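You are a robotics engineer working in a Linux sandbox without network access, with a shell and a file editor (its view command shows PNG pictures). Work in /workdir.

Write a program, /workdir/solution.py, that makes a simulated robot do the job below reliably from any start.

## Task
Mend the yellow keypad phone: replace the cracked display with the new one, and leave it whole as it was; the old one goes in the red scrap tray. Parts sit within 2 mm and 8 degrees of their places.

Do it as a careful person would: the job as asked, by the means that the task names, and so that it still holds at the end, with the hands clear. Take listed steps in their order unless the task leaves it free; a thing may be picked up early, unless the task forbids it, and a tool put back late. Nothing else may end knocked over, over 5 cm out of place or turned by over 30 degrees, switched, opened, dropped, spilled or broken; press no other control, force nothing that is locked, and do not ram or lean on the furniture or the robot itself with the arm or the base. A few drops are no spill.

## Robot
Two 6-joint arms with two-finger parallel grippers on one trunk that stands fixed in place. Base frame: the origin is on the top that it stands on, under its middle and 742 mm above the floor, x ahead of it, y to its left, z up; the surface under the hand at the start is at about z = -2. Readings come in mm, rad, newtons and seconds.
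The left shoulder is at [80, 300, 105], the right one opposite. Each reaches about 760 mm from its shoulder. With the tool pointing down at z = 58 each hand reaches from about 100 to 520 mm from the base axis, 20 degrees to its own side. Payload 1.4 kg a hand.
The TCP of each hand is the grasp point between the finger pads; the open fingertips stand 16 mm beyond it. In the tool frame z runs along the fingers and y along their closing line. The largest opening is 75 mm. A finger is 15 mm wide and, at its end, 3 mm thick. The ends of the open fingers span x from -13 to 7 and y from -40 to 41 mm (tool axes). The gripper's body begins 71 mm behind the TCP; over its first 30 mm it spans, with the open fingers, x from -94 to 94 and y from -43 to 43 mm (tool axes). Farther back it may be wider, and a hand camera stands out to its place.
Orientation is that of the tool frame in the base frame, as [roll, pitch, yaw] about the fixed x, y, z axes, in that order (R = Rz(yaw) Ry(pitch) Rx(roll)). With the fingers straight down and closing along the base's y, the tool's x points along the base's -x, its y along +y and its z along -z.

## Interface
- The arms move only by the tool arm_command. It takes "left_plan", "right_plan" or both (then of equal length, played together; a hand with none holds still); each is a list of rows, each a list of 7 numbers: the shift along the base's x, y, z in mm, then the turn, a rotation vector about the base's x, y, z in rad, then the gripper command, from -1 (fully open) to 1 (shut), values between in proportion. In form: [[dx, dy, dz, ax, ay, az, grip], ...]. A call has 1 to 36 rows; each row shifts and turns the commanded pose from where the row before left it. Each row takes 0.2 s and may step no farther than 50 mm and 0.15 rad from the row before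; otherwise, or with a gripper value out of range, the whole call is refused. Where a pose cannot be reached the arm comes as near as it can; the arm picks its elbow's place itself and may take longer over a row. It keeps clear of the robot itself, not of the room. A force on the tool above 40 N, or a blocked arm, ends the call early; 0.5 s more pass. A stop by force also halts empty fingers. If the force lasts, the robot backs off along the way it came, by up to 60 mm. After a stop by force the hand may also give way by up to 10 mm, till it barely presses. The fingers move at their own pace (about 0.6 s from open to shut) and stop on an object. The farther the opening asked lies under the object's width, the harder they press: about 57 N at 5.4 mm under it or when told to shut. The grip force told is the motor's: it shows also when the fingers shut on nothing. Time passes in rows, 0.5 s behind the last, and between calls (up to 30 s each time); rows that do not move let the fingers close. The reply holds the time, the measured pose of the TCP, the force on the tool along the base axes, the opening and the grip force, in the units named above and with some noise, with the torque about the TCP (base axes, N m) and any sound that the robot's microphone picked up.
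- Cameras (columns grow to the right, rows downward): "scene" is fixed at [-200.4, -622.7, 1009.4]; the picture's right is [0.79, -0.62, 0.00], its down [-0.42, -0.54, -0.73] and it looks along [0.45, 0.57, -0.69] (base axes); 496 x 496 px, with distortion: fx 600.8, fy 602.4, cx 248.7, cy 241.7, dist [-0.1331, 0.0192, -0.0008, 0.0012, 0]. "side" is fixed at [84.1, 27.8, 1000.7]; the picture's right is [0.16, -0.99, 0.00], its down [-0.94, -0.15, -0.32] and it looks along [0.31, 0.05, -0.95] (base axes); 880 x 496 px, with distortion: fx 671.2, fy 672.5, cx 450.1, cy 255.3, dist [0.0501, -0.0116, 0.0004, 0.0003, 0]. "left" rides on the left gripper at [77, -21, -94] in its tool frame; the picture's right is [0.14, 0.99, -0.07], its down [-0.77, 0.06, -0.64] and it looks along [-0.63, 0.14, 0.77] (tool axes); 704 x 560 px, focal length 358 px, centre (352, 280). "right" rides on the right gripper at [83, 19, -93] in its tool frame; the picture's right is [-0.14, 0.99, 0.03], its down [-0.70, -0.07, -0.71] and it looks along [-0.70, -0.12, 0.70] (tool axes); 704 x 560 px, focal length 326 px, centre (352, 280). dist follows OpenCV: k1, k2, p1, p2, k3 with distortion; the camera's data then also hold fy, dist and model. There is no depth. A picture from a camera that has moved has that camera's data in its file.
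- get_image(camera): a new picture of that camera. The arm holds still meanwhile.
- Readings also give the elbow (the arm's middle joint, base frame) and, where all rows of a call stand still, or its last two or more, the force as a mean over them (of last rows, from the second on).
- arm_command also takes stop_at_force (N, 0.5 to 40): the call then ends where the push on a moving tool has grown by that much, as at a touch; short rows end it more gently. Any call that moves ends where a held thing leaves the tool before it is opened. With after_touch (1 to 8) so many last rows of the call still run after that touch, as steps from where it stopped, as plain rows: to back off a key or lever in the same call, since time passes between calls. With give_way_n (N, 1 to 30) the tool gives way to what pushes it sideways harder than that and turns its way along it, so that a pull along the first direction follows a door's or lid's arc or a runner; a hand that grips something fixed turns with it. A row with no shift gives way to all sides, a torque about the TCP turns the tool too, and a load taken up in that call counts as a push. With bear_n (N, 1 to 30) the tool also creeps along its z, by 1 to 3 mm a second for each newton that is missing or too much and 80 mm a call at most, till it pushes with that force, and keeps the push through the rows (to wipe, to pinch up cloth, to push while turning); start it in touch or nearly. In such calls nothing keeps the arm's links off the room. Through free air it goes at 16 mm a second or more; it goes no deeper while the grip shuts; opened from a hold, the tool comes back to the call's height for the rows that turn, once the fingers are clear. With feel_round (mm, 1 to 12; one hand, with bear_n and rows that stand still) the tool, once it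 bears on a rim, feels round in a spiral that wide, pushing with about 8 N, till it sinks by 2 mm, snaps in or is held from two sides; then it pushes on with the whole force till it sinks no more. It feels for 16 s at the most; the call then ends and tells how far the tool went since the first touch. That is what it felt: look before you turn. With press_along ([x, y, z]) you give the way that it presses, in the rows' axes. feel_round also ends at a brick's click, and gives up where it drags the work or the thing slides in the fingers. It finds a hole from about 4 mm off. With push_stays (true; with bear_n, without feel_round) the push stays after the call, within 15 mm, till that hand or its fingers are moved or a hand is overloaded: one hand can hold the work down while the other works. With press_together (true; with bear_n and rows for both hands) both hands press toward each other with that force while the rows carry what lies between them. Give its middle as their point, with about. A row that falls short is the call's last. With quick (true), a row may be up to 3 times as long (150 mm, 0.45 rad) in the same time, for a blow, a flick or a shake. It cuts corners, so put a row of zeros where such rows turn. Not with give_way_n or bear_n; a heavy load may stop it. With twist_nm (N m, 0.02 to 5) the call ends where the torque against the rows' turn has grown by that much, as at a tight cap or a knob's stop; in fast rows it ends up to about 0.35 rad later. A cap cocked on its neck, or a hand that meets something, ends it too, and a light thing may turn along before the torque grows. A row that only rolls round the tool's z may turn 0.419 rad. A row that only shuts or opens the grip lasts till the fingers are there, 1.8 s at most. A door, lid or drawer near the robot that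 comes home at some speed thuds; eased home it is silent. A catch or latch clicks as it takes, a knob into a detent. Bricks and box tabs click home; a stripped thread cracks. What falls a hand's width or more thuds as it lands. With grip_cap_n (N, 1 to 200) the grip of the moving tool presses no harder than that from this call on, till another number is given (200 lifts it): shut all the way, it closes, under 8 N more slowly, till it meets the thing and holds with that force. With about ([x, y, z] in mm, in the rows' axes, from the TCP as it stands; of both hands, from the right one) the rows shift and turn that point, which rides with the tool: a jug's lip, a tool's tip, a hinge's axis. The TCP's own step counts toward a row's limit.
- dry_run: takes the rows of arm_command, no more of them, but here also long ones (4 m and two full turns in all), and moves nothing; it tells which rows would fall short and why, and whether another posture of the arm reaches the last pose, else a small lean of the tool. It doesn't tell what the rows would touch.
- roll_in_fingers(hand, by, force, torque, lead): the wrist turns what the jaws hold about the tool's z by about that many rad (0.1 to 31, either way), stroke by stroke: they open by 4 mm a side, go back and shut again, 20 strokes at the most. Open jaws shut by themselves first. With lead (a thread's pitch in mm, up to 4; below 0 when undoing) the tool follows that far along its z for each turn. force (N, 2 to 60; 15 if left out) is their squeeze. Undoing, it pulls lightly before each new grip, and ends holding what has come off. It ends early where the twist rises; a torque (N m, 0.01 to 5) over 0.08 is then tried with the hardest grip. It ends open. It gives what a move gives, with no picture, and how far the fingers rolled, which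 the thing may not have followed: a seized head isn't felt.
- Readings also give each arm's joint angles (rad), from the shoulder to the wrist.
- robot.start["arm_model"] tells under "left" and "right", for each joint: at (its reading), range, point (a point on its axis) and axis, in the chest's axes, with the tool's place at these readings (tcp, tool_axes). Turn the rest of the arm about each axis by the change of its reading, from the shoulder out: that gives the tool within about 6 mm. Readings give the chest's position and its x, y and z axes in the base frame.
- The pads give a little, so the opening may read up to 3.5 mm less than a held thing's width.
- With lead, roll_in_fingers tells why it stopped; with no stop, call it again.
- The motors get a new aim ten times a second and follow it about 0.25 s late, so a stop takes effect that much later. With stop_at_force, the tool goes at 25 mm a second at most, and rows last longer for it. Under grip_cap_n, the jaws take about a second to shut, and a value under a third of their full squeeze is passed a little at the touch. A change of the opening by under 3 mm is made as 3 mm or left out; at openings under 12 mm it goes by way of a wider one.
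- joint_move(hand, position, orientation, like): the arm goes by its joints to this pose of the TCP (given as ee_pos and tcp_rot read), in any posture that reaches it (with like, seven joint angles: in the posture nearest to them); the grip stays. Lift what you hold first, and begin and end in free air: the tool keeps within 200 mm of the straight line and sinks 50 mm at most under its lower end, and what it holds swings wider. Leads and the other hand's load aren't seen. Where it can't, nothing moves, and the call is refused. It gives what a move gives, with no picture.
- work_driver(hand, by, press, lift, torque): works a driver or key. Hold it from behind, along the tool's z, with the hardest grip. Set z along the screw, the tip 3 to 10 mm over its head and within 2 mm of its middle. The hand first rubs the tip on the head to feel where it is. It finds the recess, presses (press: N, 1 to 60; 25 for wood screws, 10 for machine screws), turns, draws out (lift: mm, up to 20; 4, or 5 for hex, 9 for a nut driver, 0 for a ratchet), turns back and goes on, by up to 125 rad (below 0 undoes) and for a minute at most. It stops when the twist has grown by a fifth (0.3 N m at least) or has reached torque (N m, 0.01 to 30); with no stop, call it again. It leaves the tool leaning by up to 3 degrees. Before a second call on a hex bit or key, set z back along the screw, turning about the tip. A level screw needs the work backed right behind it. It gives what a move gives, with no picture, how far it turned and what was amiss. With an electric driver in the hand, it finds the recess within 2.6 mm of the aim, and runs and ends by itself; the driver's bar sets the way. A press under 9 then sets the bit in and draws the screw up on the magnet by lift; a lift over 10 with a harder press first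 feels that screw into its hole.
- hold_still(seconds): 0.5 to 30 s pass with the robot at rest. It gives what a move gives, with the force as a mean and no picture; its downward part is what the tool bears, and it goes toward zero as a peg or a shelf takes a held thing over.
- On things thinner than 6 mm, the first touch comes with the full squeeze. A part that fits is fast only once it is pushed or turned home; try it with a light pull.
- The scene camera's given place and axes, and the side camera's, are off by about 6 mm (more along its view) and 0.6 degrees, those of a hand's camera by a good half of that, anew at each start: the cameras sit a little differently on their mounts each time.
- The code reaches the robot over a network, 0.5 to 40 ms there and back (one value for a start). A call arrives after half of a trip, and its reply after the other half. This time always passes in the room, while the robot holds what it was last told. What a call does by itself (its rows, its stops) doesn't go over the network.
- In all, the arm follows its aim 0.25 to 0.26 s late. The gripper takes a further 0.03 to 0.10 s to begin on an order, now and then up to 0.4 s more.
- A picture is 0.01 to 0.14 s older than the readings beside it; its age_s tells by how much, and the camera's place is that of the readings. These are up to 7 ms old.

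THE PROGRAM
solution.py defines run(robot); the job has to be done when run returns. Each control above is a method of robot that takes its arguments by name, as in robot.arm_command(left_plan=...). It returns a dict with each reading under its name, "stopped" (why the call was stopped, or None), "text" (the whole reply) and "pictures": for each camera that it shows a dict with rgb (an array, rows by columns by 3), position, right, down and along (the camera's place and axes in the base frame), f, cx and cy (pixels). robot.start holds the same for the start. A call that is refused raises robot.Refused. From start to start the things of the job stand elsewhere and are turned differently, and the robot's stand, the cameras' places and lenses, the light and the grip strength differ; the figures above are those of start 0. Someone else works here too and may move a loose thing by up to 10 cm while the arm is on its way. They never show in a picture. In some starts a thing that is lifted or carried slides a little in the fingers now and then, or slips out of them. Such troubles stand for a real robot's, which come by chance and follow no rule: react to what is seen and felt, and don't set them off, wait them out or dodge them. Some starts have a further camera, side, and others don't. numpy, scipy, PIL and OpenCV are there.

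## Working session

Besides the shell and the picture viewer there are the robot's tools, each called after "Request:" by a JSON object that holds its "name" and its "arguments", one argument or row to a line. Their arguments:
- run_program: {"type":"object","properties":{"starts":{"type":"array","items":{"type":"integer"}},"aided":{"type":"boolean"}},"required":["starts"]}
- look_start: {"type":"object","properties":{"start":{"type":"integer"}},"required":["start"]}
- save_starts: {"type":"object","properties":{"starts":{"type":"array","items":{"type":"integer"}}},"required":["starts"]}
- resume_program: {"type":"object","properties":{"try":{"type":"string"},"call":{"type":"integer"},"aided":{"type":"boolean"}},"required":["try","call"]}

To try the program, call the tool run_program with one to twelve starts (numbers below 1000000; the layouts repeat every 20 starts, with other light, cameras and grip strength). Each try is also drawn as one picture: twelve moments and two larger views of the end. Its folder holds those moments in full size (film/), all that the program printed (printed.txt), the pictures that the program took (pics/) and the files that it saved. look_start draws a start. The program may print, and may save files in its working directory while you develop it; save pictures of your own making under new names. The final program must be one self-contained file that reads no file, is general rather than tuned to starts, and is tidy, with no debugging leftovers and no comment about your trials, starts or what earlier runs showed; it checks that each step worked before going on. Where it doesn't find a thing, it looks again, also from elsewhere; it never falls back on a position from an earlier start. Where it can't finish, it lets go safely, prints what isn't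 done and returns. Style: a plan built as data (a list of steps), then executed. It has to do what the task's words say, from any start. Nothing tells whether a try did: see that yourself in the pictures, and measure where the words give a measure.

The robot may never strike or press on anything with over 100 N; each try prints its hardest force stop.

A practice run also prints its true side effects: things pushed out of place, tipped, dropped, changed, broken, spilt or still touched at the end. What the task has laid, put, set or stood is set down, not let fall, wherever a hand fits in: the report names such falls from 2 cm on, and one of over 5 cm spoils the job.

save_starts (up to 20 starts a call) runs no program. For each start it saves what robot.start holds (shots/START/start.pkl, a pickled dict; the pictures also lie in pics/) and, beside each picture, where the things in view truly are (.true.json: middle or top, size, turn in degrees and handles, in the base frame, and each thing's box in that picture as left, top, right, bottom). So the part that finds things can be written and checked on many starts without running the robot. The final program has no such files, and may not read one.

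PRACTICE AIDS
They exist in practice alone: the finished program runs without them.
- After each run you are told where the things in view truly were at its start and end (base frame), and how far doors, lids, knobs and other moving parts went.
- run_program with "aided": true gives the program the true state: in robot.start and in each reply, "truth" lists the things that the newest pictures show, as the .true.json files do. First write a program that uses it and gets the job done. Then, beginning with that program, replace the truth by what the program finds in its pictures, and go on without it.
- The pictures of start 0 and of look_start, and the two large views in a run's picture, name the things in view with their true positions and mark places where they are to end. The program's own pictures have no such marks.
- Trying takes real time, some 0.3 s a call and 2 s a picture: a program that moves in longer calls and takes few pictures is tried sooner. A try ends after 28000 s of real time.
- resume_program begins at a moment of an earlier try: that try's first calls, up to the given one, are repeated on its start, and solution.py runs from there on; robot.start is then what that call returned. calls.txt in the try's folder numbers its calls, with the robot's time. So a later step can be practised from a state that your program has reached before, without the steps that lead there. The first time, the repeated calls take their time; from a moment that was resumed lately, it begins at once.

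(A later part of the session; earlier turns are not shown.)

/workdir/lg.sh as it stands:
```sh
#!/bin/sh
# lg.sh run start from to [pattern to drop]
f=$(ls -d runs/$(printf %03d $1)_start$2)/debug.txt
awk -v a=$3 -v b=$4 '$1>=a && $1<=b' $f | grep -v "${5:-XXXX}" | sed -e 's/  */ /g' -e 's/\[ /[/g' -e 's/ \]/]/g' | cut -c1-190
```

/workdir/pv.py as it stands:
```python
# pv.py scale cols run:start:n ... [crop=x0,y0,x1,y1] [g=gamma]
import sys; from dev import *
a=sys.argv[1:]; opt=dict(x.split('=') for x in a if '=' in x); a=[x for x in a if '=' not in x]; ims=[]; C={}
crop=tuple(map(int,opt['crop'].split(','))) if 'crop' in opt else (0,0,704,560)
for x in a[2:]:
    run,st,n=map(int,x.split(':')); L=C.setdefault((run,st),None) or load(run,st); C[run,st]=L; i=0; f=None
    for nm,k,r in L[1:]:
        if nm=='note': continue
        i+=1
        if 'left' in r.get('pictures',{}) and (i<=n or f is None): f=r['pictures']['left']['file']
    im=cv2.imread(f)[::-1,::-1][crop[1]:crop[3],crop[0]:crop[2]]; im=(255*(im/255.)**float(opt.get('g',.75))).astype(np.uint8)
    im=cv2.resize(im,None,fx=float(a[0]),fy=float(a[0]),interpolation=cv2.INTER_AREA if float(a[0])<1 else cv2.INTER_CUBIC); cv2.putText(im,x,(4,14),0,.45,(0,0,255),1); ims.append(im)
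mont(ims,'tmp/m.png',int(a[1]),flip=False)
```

```bash
cd /workdir && sed -n '421,$p' prog/e_work.py
```

```text
                break
            part.tried += ((part.pose[:3, 3] + shift, 5 + 0.7 * norm(shift)),)
            if dragged:
                shift *= min(1, 0.8 * part.extent[0] / norm(shift))
                place, slack = part.pose @ pose((0, 0, part.extent[2])), shift
            else:
                place = self.pushing_place(part, np.sign(shift @ part.pose[:3, 0]))
                slack = shift * 6 / norm(shift)
            self.touch(levelled(place), 16 if dragged else 4)
            self.arm.ease(pose(shift + slack) @ raised(self.arm.goal, -6), strokes=4)
            part.pose = pose(shift) @ part.pose
            self.recover()
            self.arm.grip(self.span(part))
            self.approach(part)
        part.tried += ((part.pose[:3, 3], 40),)

    def grip_for(self, part):
        """The hand's pose in the part's frame, and whether it can be taken up exactly.

        Where it cannot, or need not be, the fingers simply go as deep as they get.
        """
        def leaned(grip, frame, bend):
            above = self.reading(raised(frame @ grip, 14))
            return grip @ inv(above) @ self.arm.leaned(above, bend)

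        fine = leaned(part.grip, self.seat(part), LEAST_BEND)
        if part.fallen:
            fine[:2, 3] = self.best_place(part)[0]
        steady = not part.fallen and not self.is_near_seat(part, 30)
        grip = leaned(fine, self.where(part), STEADY_BEND if steady else LEAST_BEND)
        if tilt(grip) > tilt(fine) + 0.07:
            return at_height(grip, -2.5), False
        if part.name == "cracked display" or (
                part.fallen and (part.is_thin or tilt(part.pose) > 0.1 or part.misses > 1)):
            return at_height(grip, -1.6), False
        return grip, True

    def take(self, part):
        """Get a part into the fingers and clear of what it lay on."""
        if self.held is not part:
            self.grasp(part)
            self.lift(part)
        if self.may_be_caught(part, within=30):
            self.require_parted(part)
        self.see(part)

    def may_be_caught(self, part, within=5):
        return part.pull and not part.load and self.is_near_seat(part, within)

    def grasp(self, part):
        self.arm.grip(self.span(part))
        if not part.seated:
            self.approach(part)
            part.fallen |= tilt(part.pose) > 0.17
            part.fallen &= not self.is_near_seat(part, 4)
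        if part.fallen:
            self.make_room(part)
        part.misses += 1
        grip, exact = self.grip_for(part)
        if abs(self.arm.width - self.span(part)) > 3:
            self.arm.grip(self.span(part))
        clearance = part.extent[2] - grip[2, 3] + (7 if exact else 9)
        self.go(raised(self.where(part) @ grip, clearance + 5))
        tolerance = CLOSE * (self.span(part) - 2 * part.extent[1]) / 6
        if not self.align(lambda: self.where(part) @ raised(grip, clearance), part, tolerance):
            raise Mishap(f"the hand does not come to rest over the {part.name}")
        self.close_on(part, grip, exact)
        if not self.feels(part):
            part.pose, part.seated = self.where(part), False
            raise Mishap(f"the fingers missed the {part.name}")
        self.see(part)
        self.hold, self.held = inv(self.hand) @ self.where(part), part
        part.fallen = False

    def close_on(self, part, grip, exact):
        """Bring the fingers down beside a part and close them."""
        if exact:
            tolerance = np.r_[1.5, 1.5, 0.55 * part.leeway, CLOSE[3:]]
            if not self.align(lambda: self.where(part) @ grip, part, tolerance):
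                raise Mishap(f"the fingers do not come to rest beside the {part.name}")
        elif part.fallen:
            self.feel_down(part.pose @ grip, 3.5)
            self.see(part)
            height = offset(self.hand, part.pose)[2]
            if height > part.extent[2]:
                raise Mishap(f"something keeps the fingers from the {part.name}")
            if part.is_thin:
                return self.scoop(part) if height > -3 else self.pinch(part, GENTLE_SQUEEZE)
        else:
            self.arm.ease(self.reading(self.where(part) @ grip), swing=(1.1, 0.9), strokes=4)
        self.pinch(part, part.squeeze)

    def unsnap(self, part):
        """Pull a little harder each time, so that only the weakest catch opens.

        The fingers creep under load; once they have crept off, the pull grows faster.
        """
        start, self.arm.sounds = self.arm.pose, ""
        for share in np.geomspace(0.13, 1, 28 if part.misses < 2 else 14):
            self.arm.tug(start, share * part.pull, share * part.prying)
            if "pop" in self.arm.sounds or self.arm.pose[2, 3] > start[2, 3] + 5:
                self.latched &= self.arm.sounds.count("pop") < 2
                return
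        raise Mishap(f"the {part.name} does not come off")

    def lift(self, part):
        start = self.arm.pose
        if self.may_be_caught(part):
            self.unsnap(part)
        part.seated, self.arm.goal = False, self.arm.pose
        height = max(start[2, 3] + part.entry + 5, self.arm.pose[2, 3] - 10)
        self.arm.ease(self.arm.leaned(at_height(start, height)), pace=3)
        if not self.feels(part):
            raise Mishap(f"the {part.name} slipped")
        part.misses, part.tried = 0, ()

    def require_parted(self, part):
        """Check that the rest of the phone has stayed in the jig under the lifted part."""
        if part.name == "cover":    # it hides the rest
            beside = [self.seat(part) @ pose((0, y, part.entry + 6)) @ inv(self.hold)
                      for y in (52, -58)]
            self.travel(max(beside, key=self.is_roomy))
        rest, spread = self.phone()[1:], (1, 1, 2, 0.01, 0.02, 0.01)
        for _ in range(4):
            view = self.look()
            self.sight_jig(view, [self.jig])
            self.track(view, part)
            stayed = fit(self.sights(view, rest), self.seat(part), spread)[1]
            if stayed > 0.6:
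                return
            self.attach(part, rest)
            if fit(self.sights(view, [part]), self.where(part), spread)[1] > max(0.7, stayed + 0.5):
                self.latched = False
                raise Mishap("the phone has come out of the jig")
            self.attach(part, [])
            self.rise(3)

    def attach(self, part, load):
        """Note which parts hang on this one; those that no longer do are in their seats."""
        for piece in (*part.load, *load):
            piece.pose, piece.seated = None, piece not in load
        part.load = tuple(load)

    def release(self):
        part = self.held
        part.pose, self.held = self.where(part), None
        self.arm.grip(self.span(part))
        self.rise(part.extent[2] - offset(self.hand, part.pose)[2] + 7)

    def set_down(self, spot):
        """Lower the held part onto a spot, let go, and see that it lies there."""
        part, goal = self.held, spot @ inv(self.hold)
        above = self.reading(raised(goal, 14))
        goal = goal @ inv(above) @ self.arm.leaned(above)
        self.go(raised(goal, 18))
        self.arm.settle(self.reading(raised(goal, 12)))
        self.lower(goal)
        self.release()
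        self.see(part)

    def strain(self, spot):
        """How far a spot lies outside the range in which the arm works best."""
        radius = distance(spot, self.arm.base)
        return max(radius - 340, 220 - radius, 0)

    def effort(self, part, spot):
        """How little a spot suits a part: far off, awkward for the arm, or over several ribs."""
        ribs = sum(np.all(np.abs((inv(spot) @ rib.pose)[:2, 3]) < part.extent[:2] + 20)
                   for rib in self.ribs)
        return distance(spot, self.jig.pose) + 2 * self.strain(spot) + 90 * ribs ** 2

    def usable(self, hand):
        """Whether the hand can work at a place without the elbow swinging out to the wall."""
        above = self.reading(raised(hand, 25))
        return (self.is_roomy(hand) and self.arm.reaches(above)
                and self.arm.elbow(above)[1] < self.arm.base[1, 3] + 55)

    def board_rib(self):
        """The rib kept for the board, which is hard to take off the table again."""
        ribs = [rib for rib in self.ribs if self.usable(rib.pose)]
        if not ribs:
            raise Mishap("no rib of the parts mat was found in reach")
        return min(ribs, key=lambda rib: self.effort(self.parts["board"], rib.pose))

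    def free_place(self, part):
        """A rib (or None for the bare table) and the spot on it where the held part can lie.

        The mat and the way to it are kept free as long as there is room elsewhere.
        """
        kept = self.board_rib()
        if part.name == "board":
            return kept, kept.pose
        taken = [(inv(other.pose), other.extent[:2]) for other in self.known()
                 if other is not part and not other.seated]
        taken.append((inv(kept.pose), self.parts["board"].extent[:2]))
        mat = [(inv(rib.pose), MAT_ROUND_RIB) for rib in self.ribs]
        places = [(0, rib, rib.pose @ pose((x, 0, 0))) for rib in self.ribs for x in part.rib_places]
        places += [(80 if y < -10 else 0, None, self.jig.pose @ pose((x, y, 0)))
                   for x in range(-210, 31, 10) for y in range(-130, 181, 10)]
        free = []
        for detour, rib, spot in places:
            room = part.extent[:2] + ((6, 12) if rib else TABLE_MARGIN)
            if (all(np.any(np.abs((into @ spot)[:2, 3]) > room + extent)
                    for into, extent in (taken if rib else taken + mat))
                    and (rib or self.table.is_bare(spot, *room))):
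                free.append((detour + self.effort(part, spot), rib, spot))
        for _, rib, spot in sorted(free, key=lambda place: place[0]):
            if self.usable(spot @ inv(self.hold)):
                return rib, spot
        raise Mishap(f"there is no room for the {part.name}")

    def put_aside(self, part):
        """Lay the held part on a free place, after a look that the place is still there."""
        for _ in range(5):
            rib, spot = self.free_place(part)
            beside = self.askew(spot @ inv(self.hold)) @ pose((-15, 55 if rib else 0, 0))
            self.go(at_height(beside, self.clear_height()))
            view = self.look()
            self.track(view, part)
            if rib:
                for _, seen in self.spot_ribs(view, rib.pose, 25)[:1]:
                    seen = seen @ pose((offset(rib.pose, seen)[0], 0, 0))   # its ends may be hidden
                    spot, rib.pose = seen @ inv(rib.pose) @ spot, seen
                return self.set_down(spot)
            self.table.update(view, self.backdrop())
            if self.table.is_bare(spot, *part.extent[:2] + TABLE_MARGIN):
                return self.set_down(spot)
        raise Mishap(f"no place stays free for the {part.name}")

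    def look_round(self, wanted=()):
        """Map the bare table and the mat's ribs, and keep the best sighting of wanted things."""
        ribs, best = [], {thing: (0.0, thing.pose) for thing in wanted}
        for x, y in OUTLOOKS:
            self.go(self.outlook(self.jig.pose @ pose((x, y, 0))))
            view = self.look()
            self.table.update(view, self.backdrop())
            ribs += self.spot_ribs(view, self.in_sight(view, 11), 130)
            for thing in wanted:
                if best[thing][0] < 0.9 and (score := self.spot(view, thing)) > best[thing][0]:
                    best[thing] = score, thing.pose
                thing.pose = best[thing][1]
        self.ribs = []
        for _, frame in sorted(ribs, key=lambda rib: -rib[0]):
            along, across, turn = np.abs([offset(other, frame)[[0, 1, 5]] for _, other in ribs]).T
            in_row = (across < 9) & (abs(along - 80) < 20) | (along < 20) & (abs(across - 64) < 9)
            if np.any(in_row & (turn < 0.07)) and all(
                    distance(frame, self.where(thing)) > 50 for thing in self.ribs + self.known()):
                self.ribs.append(Thing("rib", RIB_ON_MAT, pose=frame))

    def hover(self, part, lean=pose()):
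        """Hold a part just above its seat; one that sits askew is laid down and taken anew."""
        def goal():
            return raised(self.seat(part) @ lean @ inv(self.hold), part.entry)

        for _ in range(4):
            self.take(part)
            if part.load or self.holds_well(part):
                self.go(raised(goal(), 6))
                self.see(part)
                if not self.align(goal, part, EXACT):
                    raise Mishap(f"the {part.name} does not come to rest over its seat")
                if part.load or self.holds_well(part, slack=1.3):
                    self.arm.sounds = ""
                    return
            self.put_aside(part)
        raise Mishap(f"the {part.name} does not sit well in the fingers")

    def coax(self, part, sideways, height, aside=pose()):
        """Slide the held part, which rests on the phone, until it is seen down in its seat."""
        for _ in range(6):
            self.see(part)
            miss = difference(self.seat(part) @ aside, self.where(part))
            if norm(miss[:2]) < sideways and -miss[2] < height:
                return
            miss[2:5] = np.clip(miss[2] + height / 2, -1.2, 0), 0, 0
            self.arm.ease(shifted(self.arm.goal, miss), (1.1, 0.8), 4)
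        self.see(part)

    def put_in(self, part, sideways, height, aside=pose()):
        self.hover(part, aside)
        self.lower(self.seat(part) @ aside @ inv(self.hold))
        self.coax(part, sideways, height, aside)

    def require_fit(self, part, sideways, height, angle):
        """Check that the part, as last seen, is no farther than this from its seat."""
        error = offset(self.where(part), self.seat(part))
        if norm(error[:2]) > sideways or error[2] > height or norm(error[3:]) > angle:
            raise Mishap(f"the {part.name} is not in its seat")

    def require_seated(self, part, sideways, angle):
        """Look at a part that was let go in its seat; if it stands proud, it appears shifted."""
        part.pose = at_height(part.pose, self.seat(part)[2, 3])
        self.see(part)
        self.require_fit(part, sideways, 1, angle)
        part.seated = True

    def touch(self, top, width=16):
        """Rest the fingertips on the top of something."""
        self.arm.grip(width)
        self.go(raised(top, 18))
        self.align(lambda: raised(top, 12), None, CLOSE)
        self.lower(top)

    def secure_phone(self):
        """If the phone has come out of the jig's catch, put it back and press it home."""
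        for part in self.parts.values():
            if part.load:
                self.put_in(part, 0.6, 5.0)
                self.release()
                self.require_seated(part, 3.5, 0.08)
                self.attach(part, [])
        if not self.latched and not self.held:
            self.touch(self.phone_top())
            self.arm.sounds = ""
            if self.press():
                self.arm.sounds = ""
                self.press()
            self.rise(16)
            self.latched = True

    def recover(self):
        """Take stock after a mishap and get clear of whatever the hand touches."""
        self.arm.goal = self.arm.pose
        self.arm.ease(self.arm.pose)
        part = self.held
        if part:
            part.seated &= "pop" not in self.arm.sounds
            if part.seated or not self.feels(part):
                part.pose, part.fallen, self.held = self.where(part), not part.seated, None
        if not self.held and self.arm.opening > 20:
            self.arm.grip(max(self.arm.width, self.arm.opening + 8))
        self.rise(np.clip(self.clear_height() - self.hand[2, 3], 0, 16))


# ---------------------------------------------------------------- the job

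class Job(Handler):
    """The steps of PLAN.  Each one checks its result and can be begun again after a mishap."""

    def calibrate(self, _):
        """Find the camera's place on the hand from the fingers' outlines at several openings."""
        self.travel(self.arm.base @ pose((200, -95, 45)))
        sights = []
        for width in (15, 35, 55, FULL_OPENING):
            self.arm.grip(width)
            fingers = placed(hand_model(self.arm.opening), pose(), moves=True)
            sights.append((View(self.picture(), self.mounting), fingers))
        moved, share = fit(sights, self.mounting, (3, 3, 5, 0.002, 0.002, 0.002), 40)
        if share < 0.45:
            raise Mishap("the fingers were not recognised")
        self.mounting = self.mounting @ inv(moved) @ self.mounting

    def find_phone(self):
        solids = placed(self.solids(self.phone()), inv(self.jig.pose))
        for x, y in ((200, -95), (260, -160), (150, -160), (200, 20), (290, -60), (200, -250)):
            self.travel(self.arm.base @ pose((x, y, 45)))
            found, share = self.recognise(self.look(), solids, self.screens(), (0,))
            if share > 0.7:
                self.jig.pose = levelled(found)
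                self.learn_hand(self.jig.pose @ inv(found) @ self.hand)
                return
        raise Mishap("the phone was not found")

    def measure(self, _):
        """Find the phone; get its heading from the arm's moves and its size from a touch."""
        self.find_phone()
        seen, read = [], []
        for x, y in ((-40, 0), (-10, 35), (25, 0), (-10, -35)):
            self.travel(self.jig.pose @ pose((x, y, 72)))
            self.see()
            seen.append(offset(self.hand, self.jig.pose)[:2] @ (1, 1j))
            read.append(self.arm.pose[:2, 3] @ (1, 1j))
        stretch = np.polyfit(seen, read, 1)[0]
        if not 0.8 < abs(stretch) * self.jig.scale < 1.25:
            raise Mishap("what was taken for the phone has the wrong size")
        self.rescale(abs(stretch))
        hand, axes = inv(self.jig.pose) @ self.hand, pose(turn=(0, 0, np.angle(stretch)))
        self.jig.pose = pose((self.arm.pose - axes @ hand)[:3, 3]) @ axes
        self.learn_hand(self.jig.pose @ hand)

        top = self.phone_top()
        self.touch(top)
        self.see()
        camera_height = (self.hand @ self.mounting - top)[2, 3]
        tips = apply(self.hand, slab(-5.6, 5.6, 9, 0, 0))[:, 2].min() - top[2, 3]
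        self.rescale(1 - tips / camera_height)
        self.rise(16)
        self.arm.grip(FULL_OPENING)
        self.table = TableMap(self.jig.pose[:3, 3])

    def survey(self, _):
        wanted = [self.tray, self.parts["new display"]]
        self.look_round(wanted)
        for thing in wanted:
            if thing.pose is None:
                self.search(thing)
        self.board_rib()

    def park(self, part):
        self.secure_phone()
        self.take(part)
        self.put_aside(part)

    def in_tray(self, part):
        """Whether a loose part lies with all its corners within the tray's rim."""
        if part.seated or part is self.held:
            return False
        corners = apply(inv(self.tray.pose) @ part.pose, part.solids[0].corners)
        return np.abs(corners[:, :2]).max() < 49 and corners[:, 2].max() < 14

    def scrap(self, part):
        if not (part.seated or part is self.held):
            self.approach(part)
        if not self.in_tray(part):
            self.take(part)
            self.approach(self.tray)
            self.set_down(self.tray.pose)
        self.approach(self.tray)
        self.see(part)
        if not self.in_tray(part):
            raise Mishap(f"the {part.name} is not in the tray")

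    def lay_in(self, part):
        """Put a display into its shallow pocket: one corner first, which finds the pocket's own."""
        corner = part.extent * (-1, 1, 0)

        def tipped(x, y, z, share):
            turn = share * np.radians([-2.5, -3, 0])
            return pose(corner + (x, y, z), turn) @ pose(-corner)

        self.hover(part, tipped(2.5, -2.5, 0, 1))
        sink = -0.6 - 1.2 * self.arm.give()[1]
        for frame, swing in ((tipped(2.5, -2.5, sink, 1), 1.0), (tipped(-6, 8, sink, 1), 1.0),
                             (tipped(-6, 8, sink, 0), 1.0), (tipped(0, 0, sink, 0), 0.7)):
            self.arm.ease(self.reading(self.seat(part) @ frame @ inv(self.hold)),
                          swing=(1.0, swing), strokes=4, pace=1.6)
        self.coax(part, 0.55, 1.5)
        self.release()
        self.require_seated(part, 1.0, 0.04)

    def mount(self, part):
        """Lower the board onto its pins, or the battery into its cradle."""
        if part.name == "battery":
            part.skew = self.parts["cradle"].skew
        self.put_in(part, 0.55, 1.0)
        self.require_fit(part, 1.0, 1.0, 0.1)
        self.release()
        self.require_seated(part, 1.0, 0.04)

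    def snap_on(self, part):
        """Press a part into its catch; those at the ends keep a little away from the cradle."""
        self.put_in(part, 0.9, 2.7, aside=pose((0.012 * part.origin[0], 0, 0)))
        self.require_fit(part, 1.6, 2.7, 0.1)
        snapped = self.press()
        self.release()
        if not snapped:
            self.touch(raised(self.seat(part), part.extent[2]), width=26)
            snapped = self.press()
            self.rise(12)
            self.arm.grip(self.span(part))
        if not snapped:
            raise Mishap(f"the {part.name} does not snap in")
        self.require_seated(part, 2.0, 0.06)
        part.skew = offset(part.pose, self.seat(part))[5]

    def withdraw(self):
        """Put down what is still held and take the hand away from the work."""
        if self.held:
            try:
                self.put_aside(self.held)
            except Mishap:
                self.recover()
        if self.held:
            self.lower(raised(self.hand, -12))
            self.release()
        self.go(self.outlook(self.hand @ pose((-40, 0, 0))))


def attempt(job, title, action):
    """Do one step, beginning again after each mishap; tells whether it got done."""
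    for count in range(ATTEMPTS):
        try:
            if count:
                job.recover()
            action()
            return True
        except (Mishap, job.robot.Refused) as mishap:
            print(f"{title}: {mishap}")
    return False


def run(robot):
    job = Job(robot)
    steps = list(PLAN)
    while steps:
        verb, name = steps[0]
        if not attempt(job, f"{verb} {name}", lambda: getattr(job, verb)(job.parts.get(name))):
            break
        steps.pop(0)
    attempt(job, "withdraw", job.withdraw)
    if steps:
        print("Not done:", ", ".join(" ".join(step) for step in steps))
    else:
        print("The phone is mended and the cracked display lies in the tray.")
```

```bash
cd /workdir && ./lg.sh 77 107 296 445 "ease\|settle\|travel" | head -120
```

```text
297 553 spot scrap tray 0.8 0 [84.45 166. 4. 0. 0. 0.]
298 553 see [0.93] hand-part [1.18 -0.36 49.76 -0.01 -0.29 0.28]
298 553 == lay_in new display
298 553 hover new display
298 553 grasp new display
299 554 grip 48.4 48.8
299 554 approach new display
305 566 see [1.0] hand-part [-0.14 3.96 13.87 0.21 -8.39 0.23]
307 570 see [0.99] hand-part [-0.78 -0.7 11.52 -0. -8.51 -0.11]
309 577 grip 29.6 36.0
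310 577 see [0.99] hand-part [0.87 0.02 -2.43 0.02 -8.5 0.04]
310 577 lift new display
312 580 see [0.99] hold [0.92 0.03 -2.45 -0.08 -8.51 0.02]
312 580 place rib [-89. -185.]
315 586 LOST new display [0.0, 0.0]
315 586 ribs [(0.51, 259.0, -52.0, 14)]
315 586 set_down
322 610 lowered [2.55 -0.13 5.43 0.04 0.06 0.06]
323 611 grip 48.4 48.8
325 615 see [1.0] hand-part [1.98 -2.15 17.67 -0.49 -8.44 0.04]
325 615 grasp new display
326 615 grip 48.4 48.8
326 615 approach new display
331 623 see [0.99] hand-part [0.49 0.92 11.61 0.08 0.09 0.02]
333 628 see [0.99] hand-part [0.44 0.14 2.1 -0.16 -0.07 0.14]
334 630 grip 29.6 35.8
335 630 see [0.99] hand-part [0.66 0.01 1.86 -0.16 -0.19 -0.09]
335 630 lift new display
337 633 see [0.99] hold [0.79 0.02 1.78 -0.15 -0.61 -0.11]
339 637 HEARD None stopped in row 9 (left hand): the held thing left the tool; the commanded pose is now the measured one [0.2, -0.9, 0.2]
339 637 !! MISHAP the arm stopped (stopped in row 9 (left hand): the held thing left the tool; the commanded pose is now the measured one) 
339 637 recover
341 640 grip 38.0 38.0
342 642 == lay_in new display
342 642 hover new display
342 642 grasp new display
343 643 grip 42.4 43.0
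343 643 approach new display
347 646 drag from [-19. -115. 42. -1. -4. 3.] 12.0 by [-17. 15.] D 12.0
347 646 grip_for [0. 0. 1.82] True
351 656 see [0.98, 0.38, 0.64, 0.51, 0.5, 0.81, 0.15, 0.55, 0.0] hand-part [13.68 8.38 39.03 -1.4 -4.43 0.43]
354 665 LOST new display [0.98, 0.0, 0.0, 0.0, 0.0, 0.0, 0.0, 0.0, 0.0, 0.0, 0.0, 0.0, 0.0]
354 665 !! MISHAP the new display is not where it was [0.98, 0.0, 0.0, 0.0, 0.0, 0.0, 0.0, 0.0, 0.0, 0.0, 0.0, 0.0, 0.0]
354 665 recover
356 668 grip 51.0 51.0
357 672 == lay_in new display
357 672 hover new display
357 672 grasp new display
358 672 grip 42.4 43.0
358 672 approach new display
360 674 LOST new display [0.98, 0.0, 0.0, 0.0, 0.0, 0.0, 0.0, 0.0, 0.0, 0.0, 0.0, 0.0, 0.0]
360 674 spot new display 1.0 1.0 [-32.52 -125.39 15.36 -5.35 -1.22 3.68]
360 674 drag from [-33. -125. 15. -5. -1. 4.] 12.0 by [-16. -1.] P 12.0
360 674 grip_for [0. -0. -1.6] False
363 685 see [0.99, 1.0] hand-part [-0.36 0.61 17.14 -5.33 -1.03 0.25]
365 692 LOST new display [0.98, 0.0, 0.0, 0.0, 0.0, 0.0, 0.0, 0.0, 0.0, 0.0, 0.0, 0.0, 0.0]
365 692 !! MISHAP the new display is not where it was [0.98, 0.0, 0.0, 0.0, 0.0, 0.0, 0.0, 0.0, 0.0, 0.0, 0.0, 0.0, 0.0]
365 692 recover
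367 695 grip 51.0 51.0
368 699 == lay_in new display
368 699 hover new display
368 699 grasp new display
369 700 grip 42.4 43.0
369 700 approach new display
371 701 LOST new display [0.99, 0.0, 0.0, 0.0, 0.0, 0.0, 0.0, 0.0, 0.0, 0.0, 0.0, 0.0, 0.0]
371 701 spot new display 1.0 1.0 [-31.52 -124.83 13.33 0. 0. 3.95]
371 701 drag from [-32. -125. 13. 0. 0. 4.] 12.0 by [-48. -3.] P 12.0
371 701 touch [5. -122. 13.]
372 706 grip 4 3.8
376 714 see hand [5.96 -121.66 27.03 -0.1 -0.04 4.02] bias [0.05 -0.57 -0.08 2.62 -0.73 0.94]
379 726 lowered [1.81 0.62 -4.3 -0.21 -0.15 0.]
381 738 recover
384 744 grip 42.4 42.8
384 744 approach new display
387 748 LOST new display [0.0, 0.0, 0.0, 0.0, 0.0, 0.0, 0.0, 0.0, 0.0, 0.0, 0.0, 0.0]
387 748 spot new display 1.0 1.0 [-73.47 -128.31 10.3 0. 0. 4.31]
387 748 drag from [-73. -128. 10. 0. 0. 4.] 0.0 by [-100. -8.] D 12.0
387 748 touch [-73. -128. 14.]
388 754 grip 16 15.8
391 760 see hand [-73.12 -128.21 27.53 -0.09 -0.11 4.35] bias [0.05 -0.57 -0.08 2.62 -0.73 0.94]
393 768 lowered [0.15 0.22 -0.52 -0.09 0.01 -0.08]
395 778 recover
398 784 grip 42.4 42.8
398 784 approach new display
401 787 drag from [-92. -133. 11. 0. 0. 5.] 0.0 by [-64. -8.] D 12.0
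401 787 touch [-92. -133. 15.]
402 789 grip 16 15.8
406 798 see hand [-91.62 -133.53 26.14 0.15 -0.01 4.63] bias [0.05 -0.57 -0.08 2.62 -0.73 0.94]
409 810 lowered [-0.1 -0.58 -1.05 -0.24 -0.01 -0.08]
411 820 recover
414 826 grip 42.4 42.8
414 826 approach new display
419 831 drag from [-123. -147. 11. 0. 0. 4.] 0.0 by [-80. -6.] P 12.0
419 831 touch [-87. -144. 11.]
420 832 grip 4 3.5
424 840 see hand [-86.01 -145.07 21.84 0.06 -0.01 4.35] bias [0.05 -0.57 -0.08 2.62 -0.73 0.94]
428 856 lowered [0.26 -2.09 -5.17 -0.59 -0.12 0.02]
431 873 recover
434 880 grip 42.4 42.5
434 880 approach new display
437 883 LOST new display [0.02, 0.03, 0.04, 0.04, 0.1, 0.11, 0.12, 0.1, 0.02, 0.03, 0.04, 0.04]
437 883 spot new display 0.87 0.87 [-165.65 -185.47 0.83 3.29 -4.08 55.87]
437 883 recover
439 891 grip 50.5 50.5
440 893 == lay_in new display
440 893 hover new display
440 893 grasp new display
441 894 grip 42.4 42.5
441 894 approach new display
441 894 recover
443 897 grip 50.5 50.5
444 899 == lay_in new display
444 899 hover new display
444 899 grasp new display
445 900 grip 42.4 42.5
445 900 approach new display
445 900 recover
```

```bash
cd /workdir && ls runs/077_start107/pics | tail -50 | tr '\n' ' '; python pv.py 0.6 3 77:107:347 77:107:351 77:107:354 77:107:360 77:107:363 77:107:365 77:107:371 77:107:387 77:107:437
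```

```text
356_left.json 356_left.png 359_left.json 359_left.png 370_left.json 370_left.png 373_left.json 373_left.png 376_left.json 376_left.png 378_left.json 378_left.png 380_left.json 380_left.png 382_left.json 382_left.png 391_left.json 391_left.png 393_left.json 393_left.png 397_left.json 397_left.png 400_left.json 400_left.png 407_left.json 407_left.png 410_left.json 410_left.png 412_left.json 412_left.png 418_left.json 418_left.png 424_left.json 424_left.png 436_left.json 436_left.png 440_left.json 440_left.png 451_left.json 451_left.png 456_left.json 456_left.png 468_left.json 468_left.png 470_left.json 470_left.png 475_left.json 475_left.png 489_left.json 489_left.png 
```

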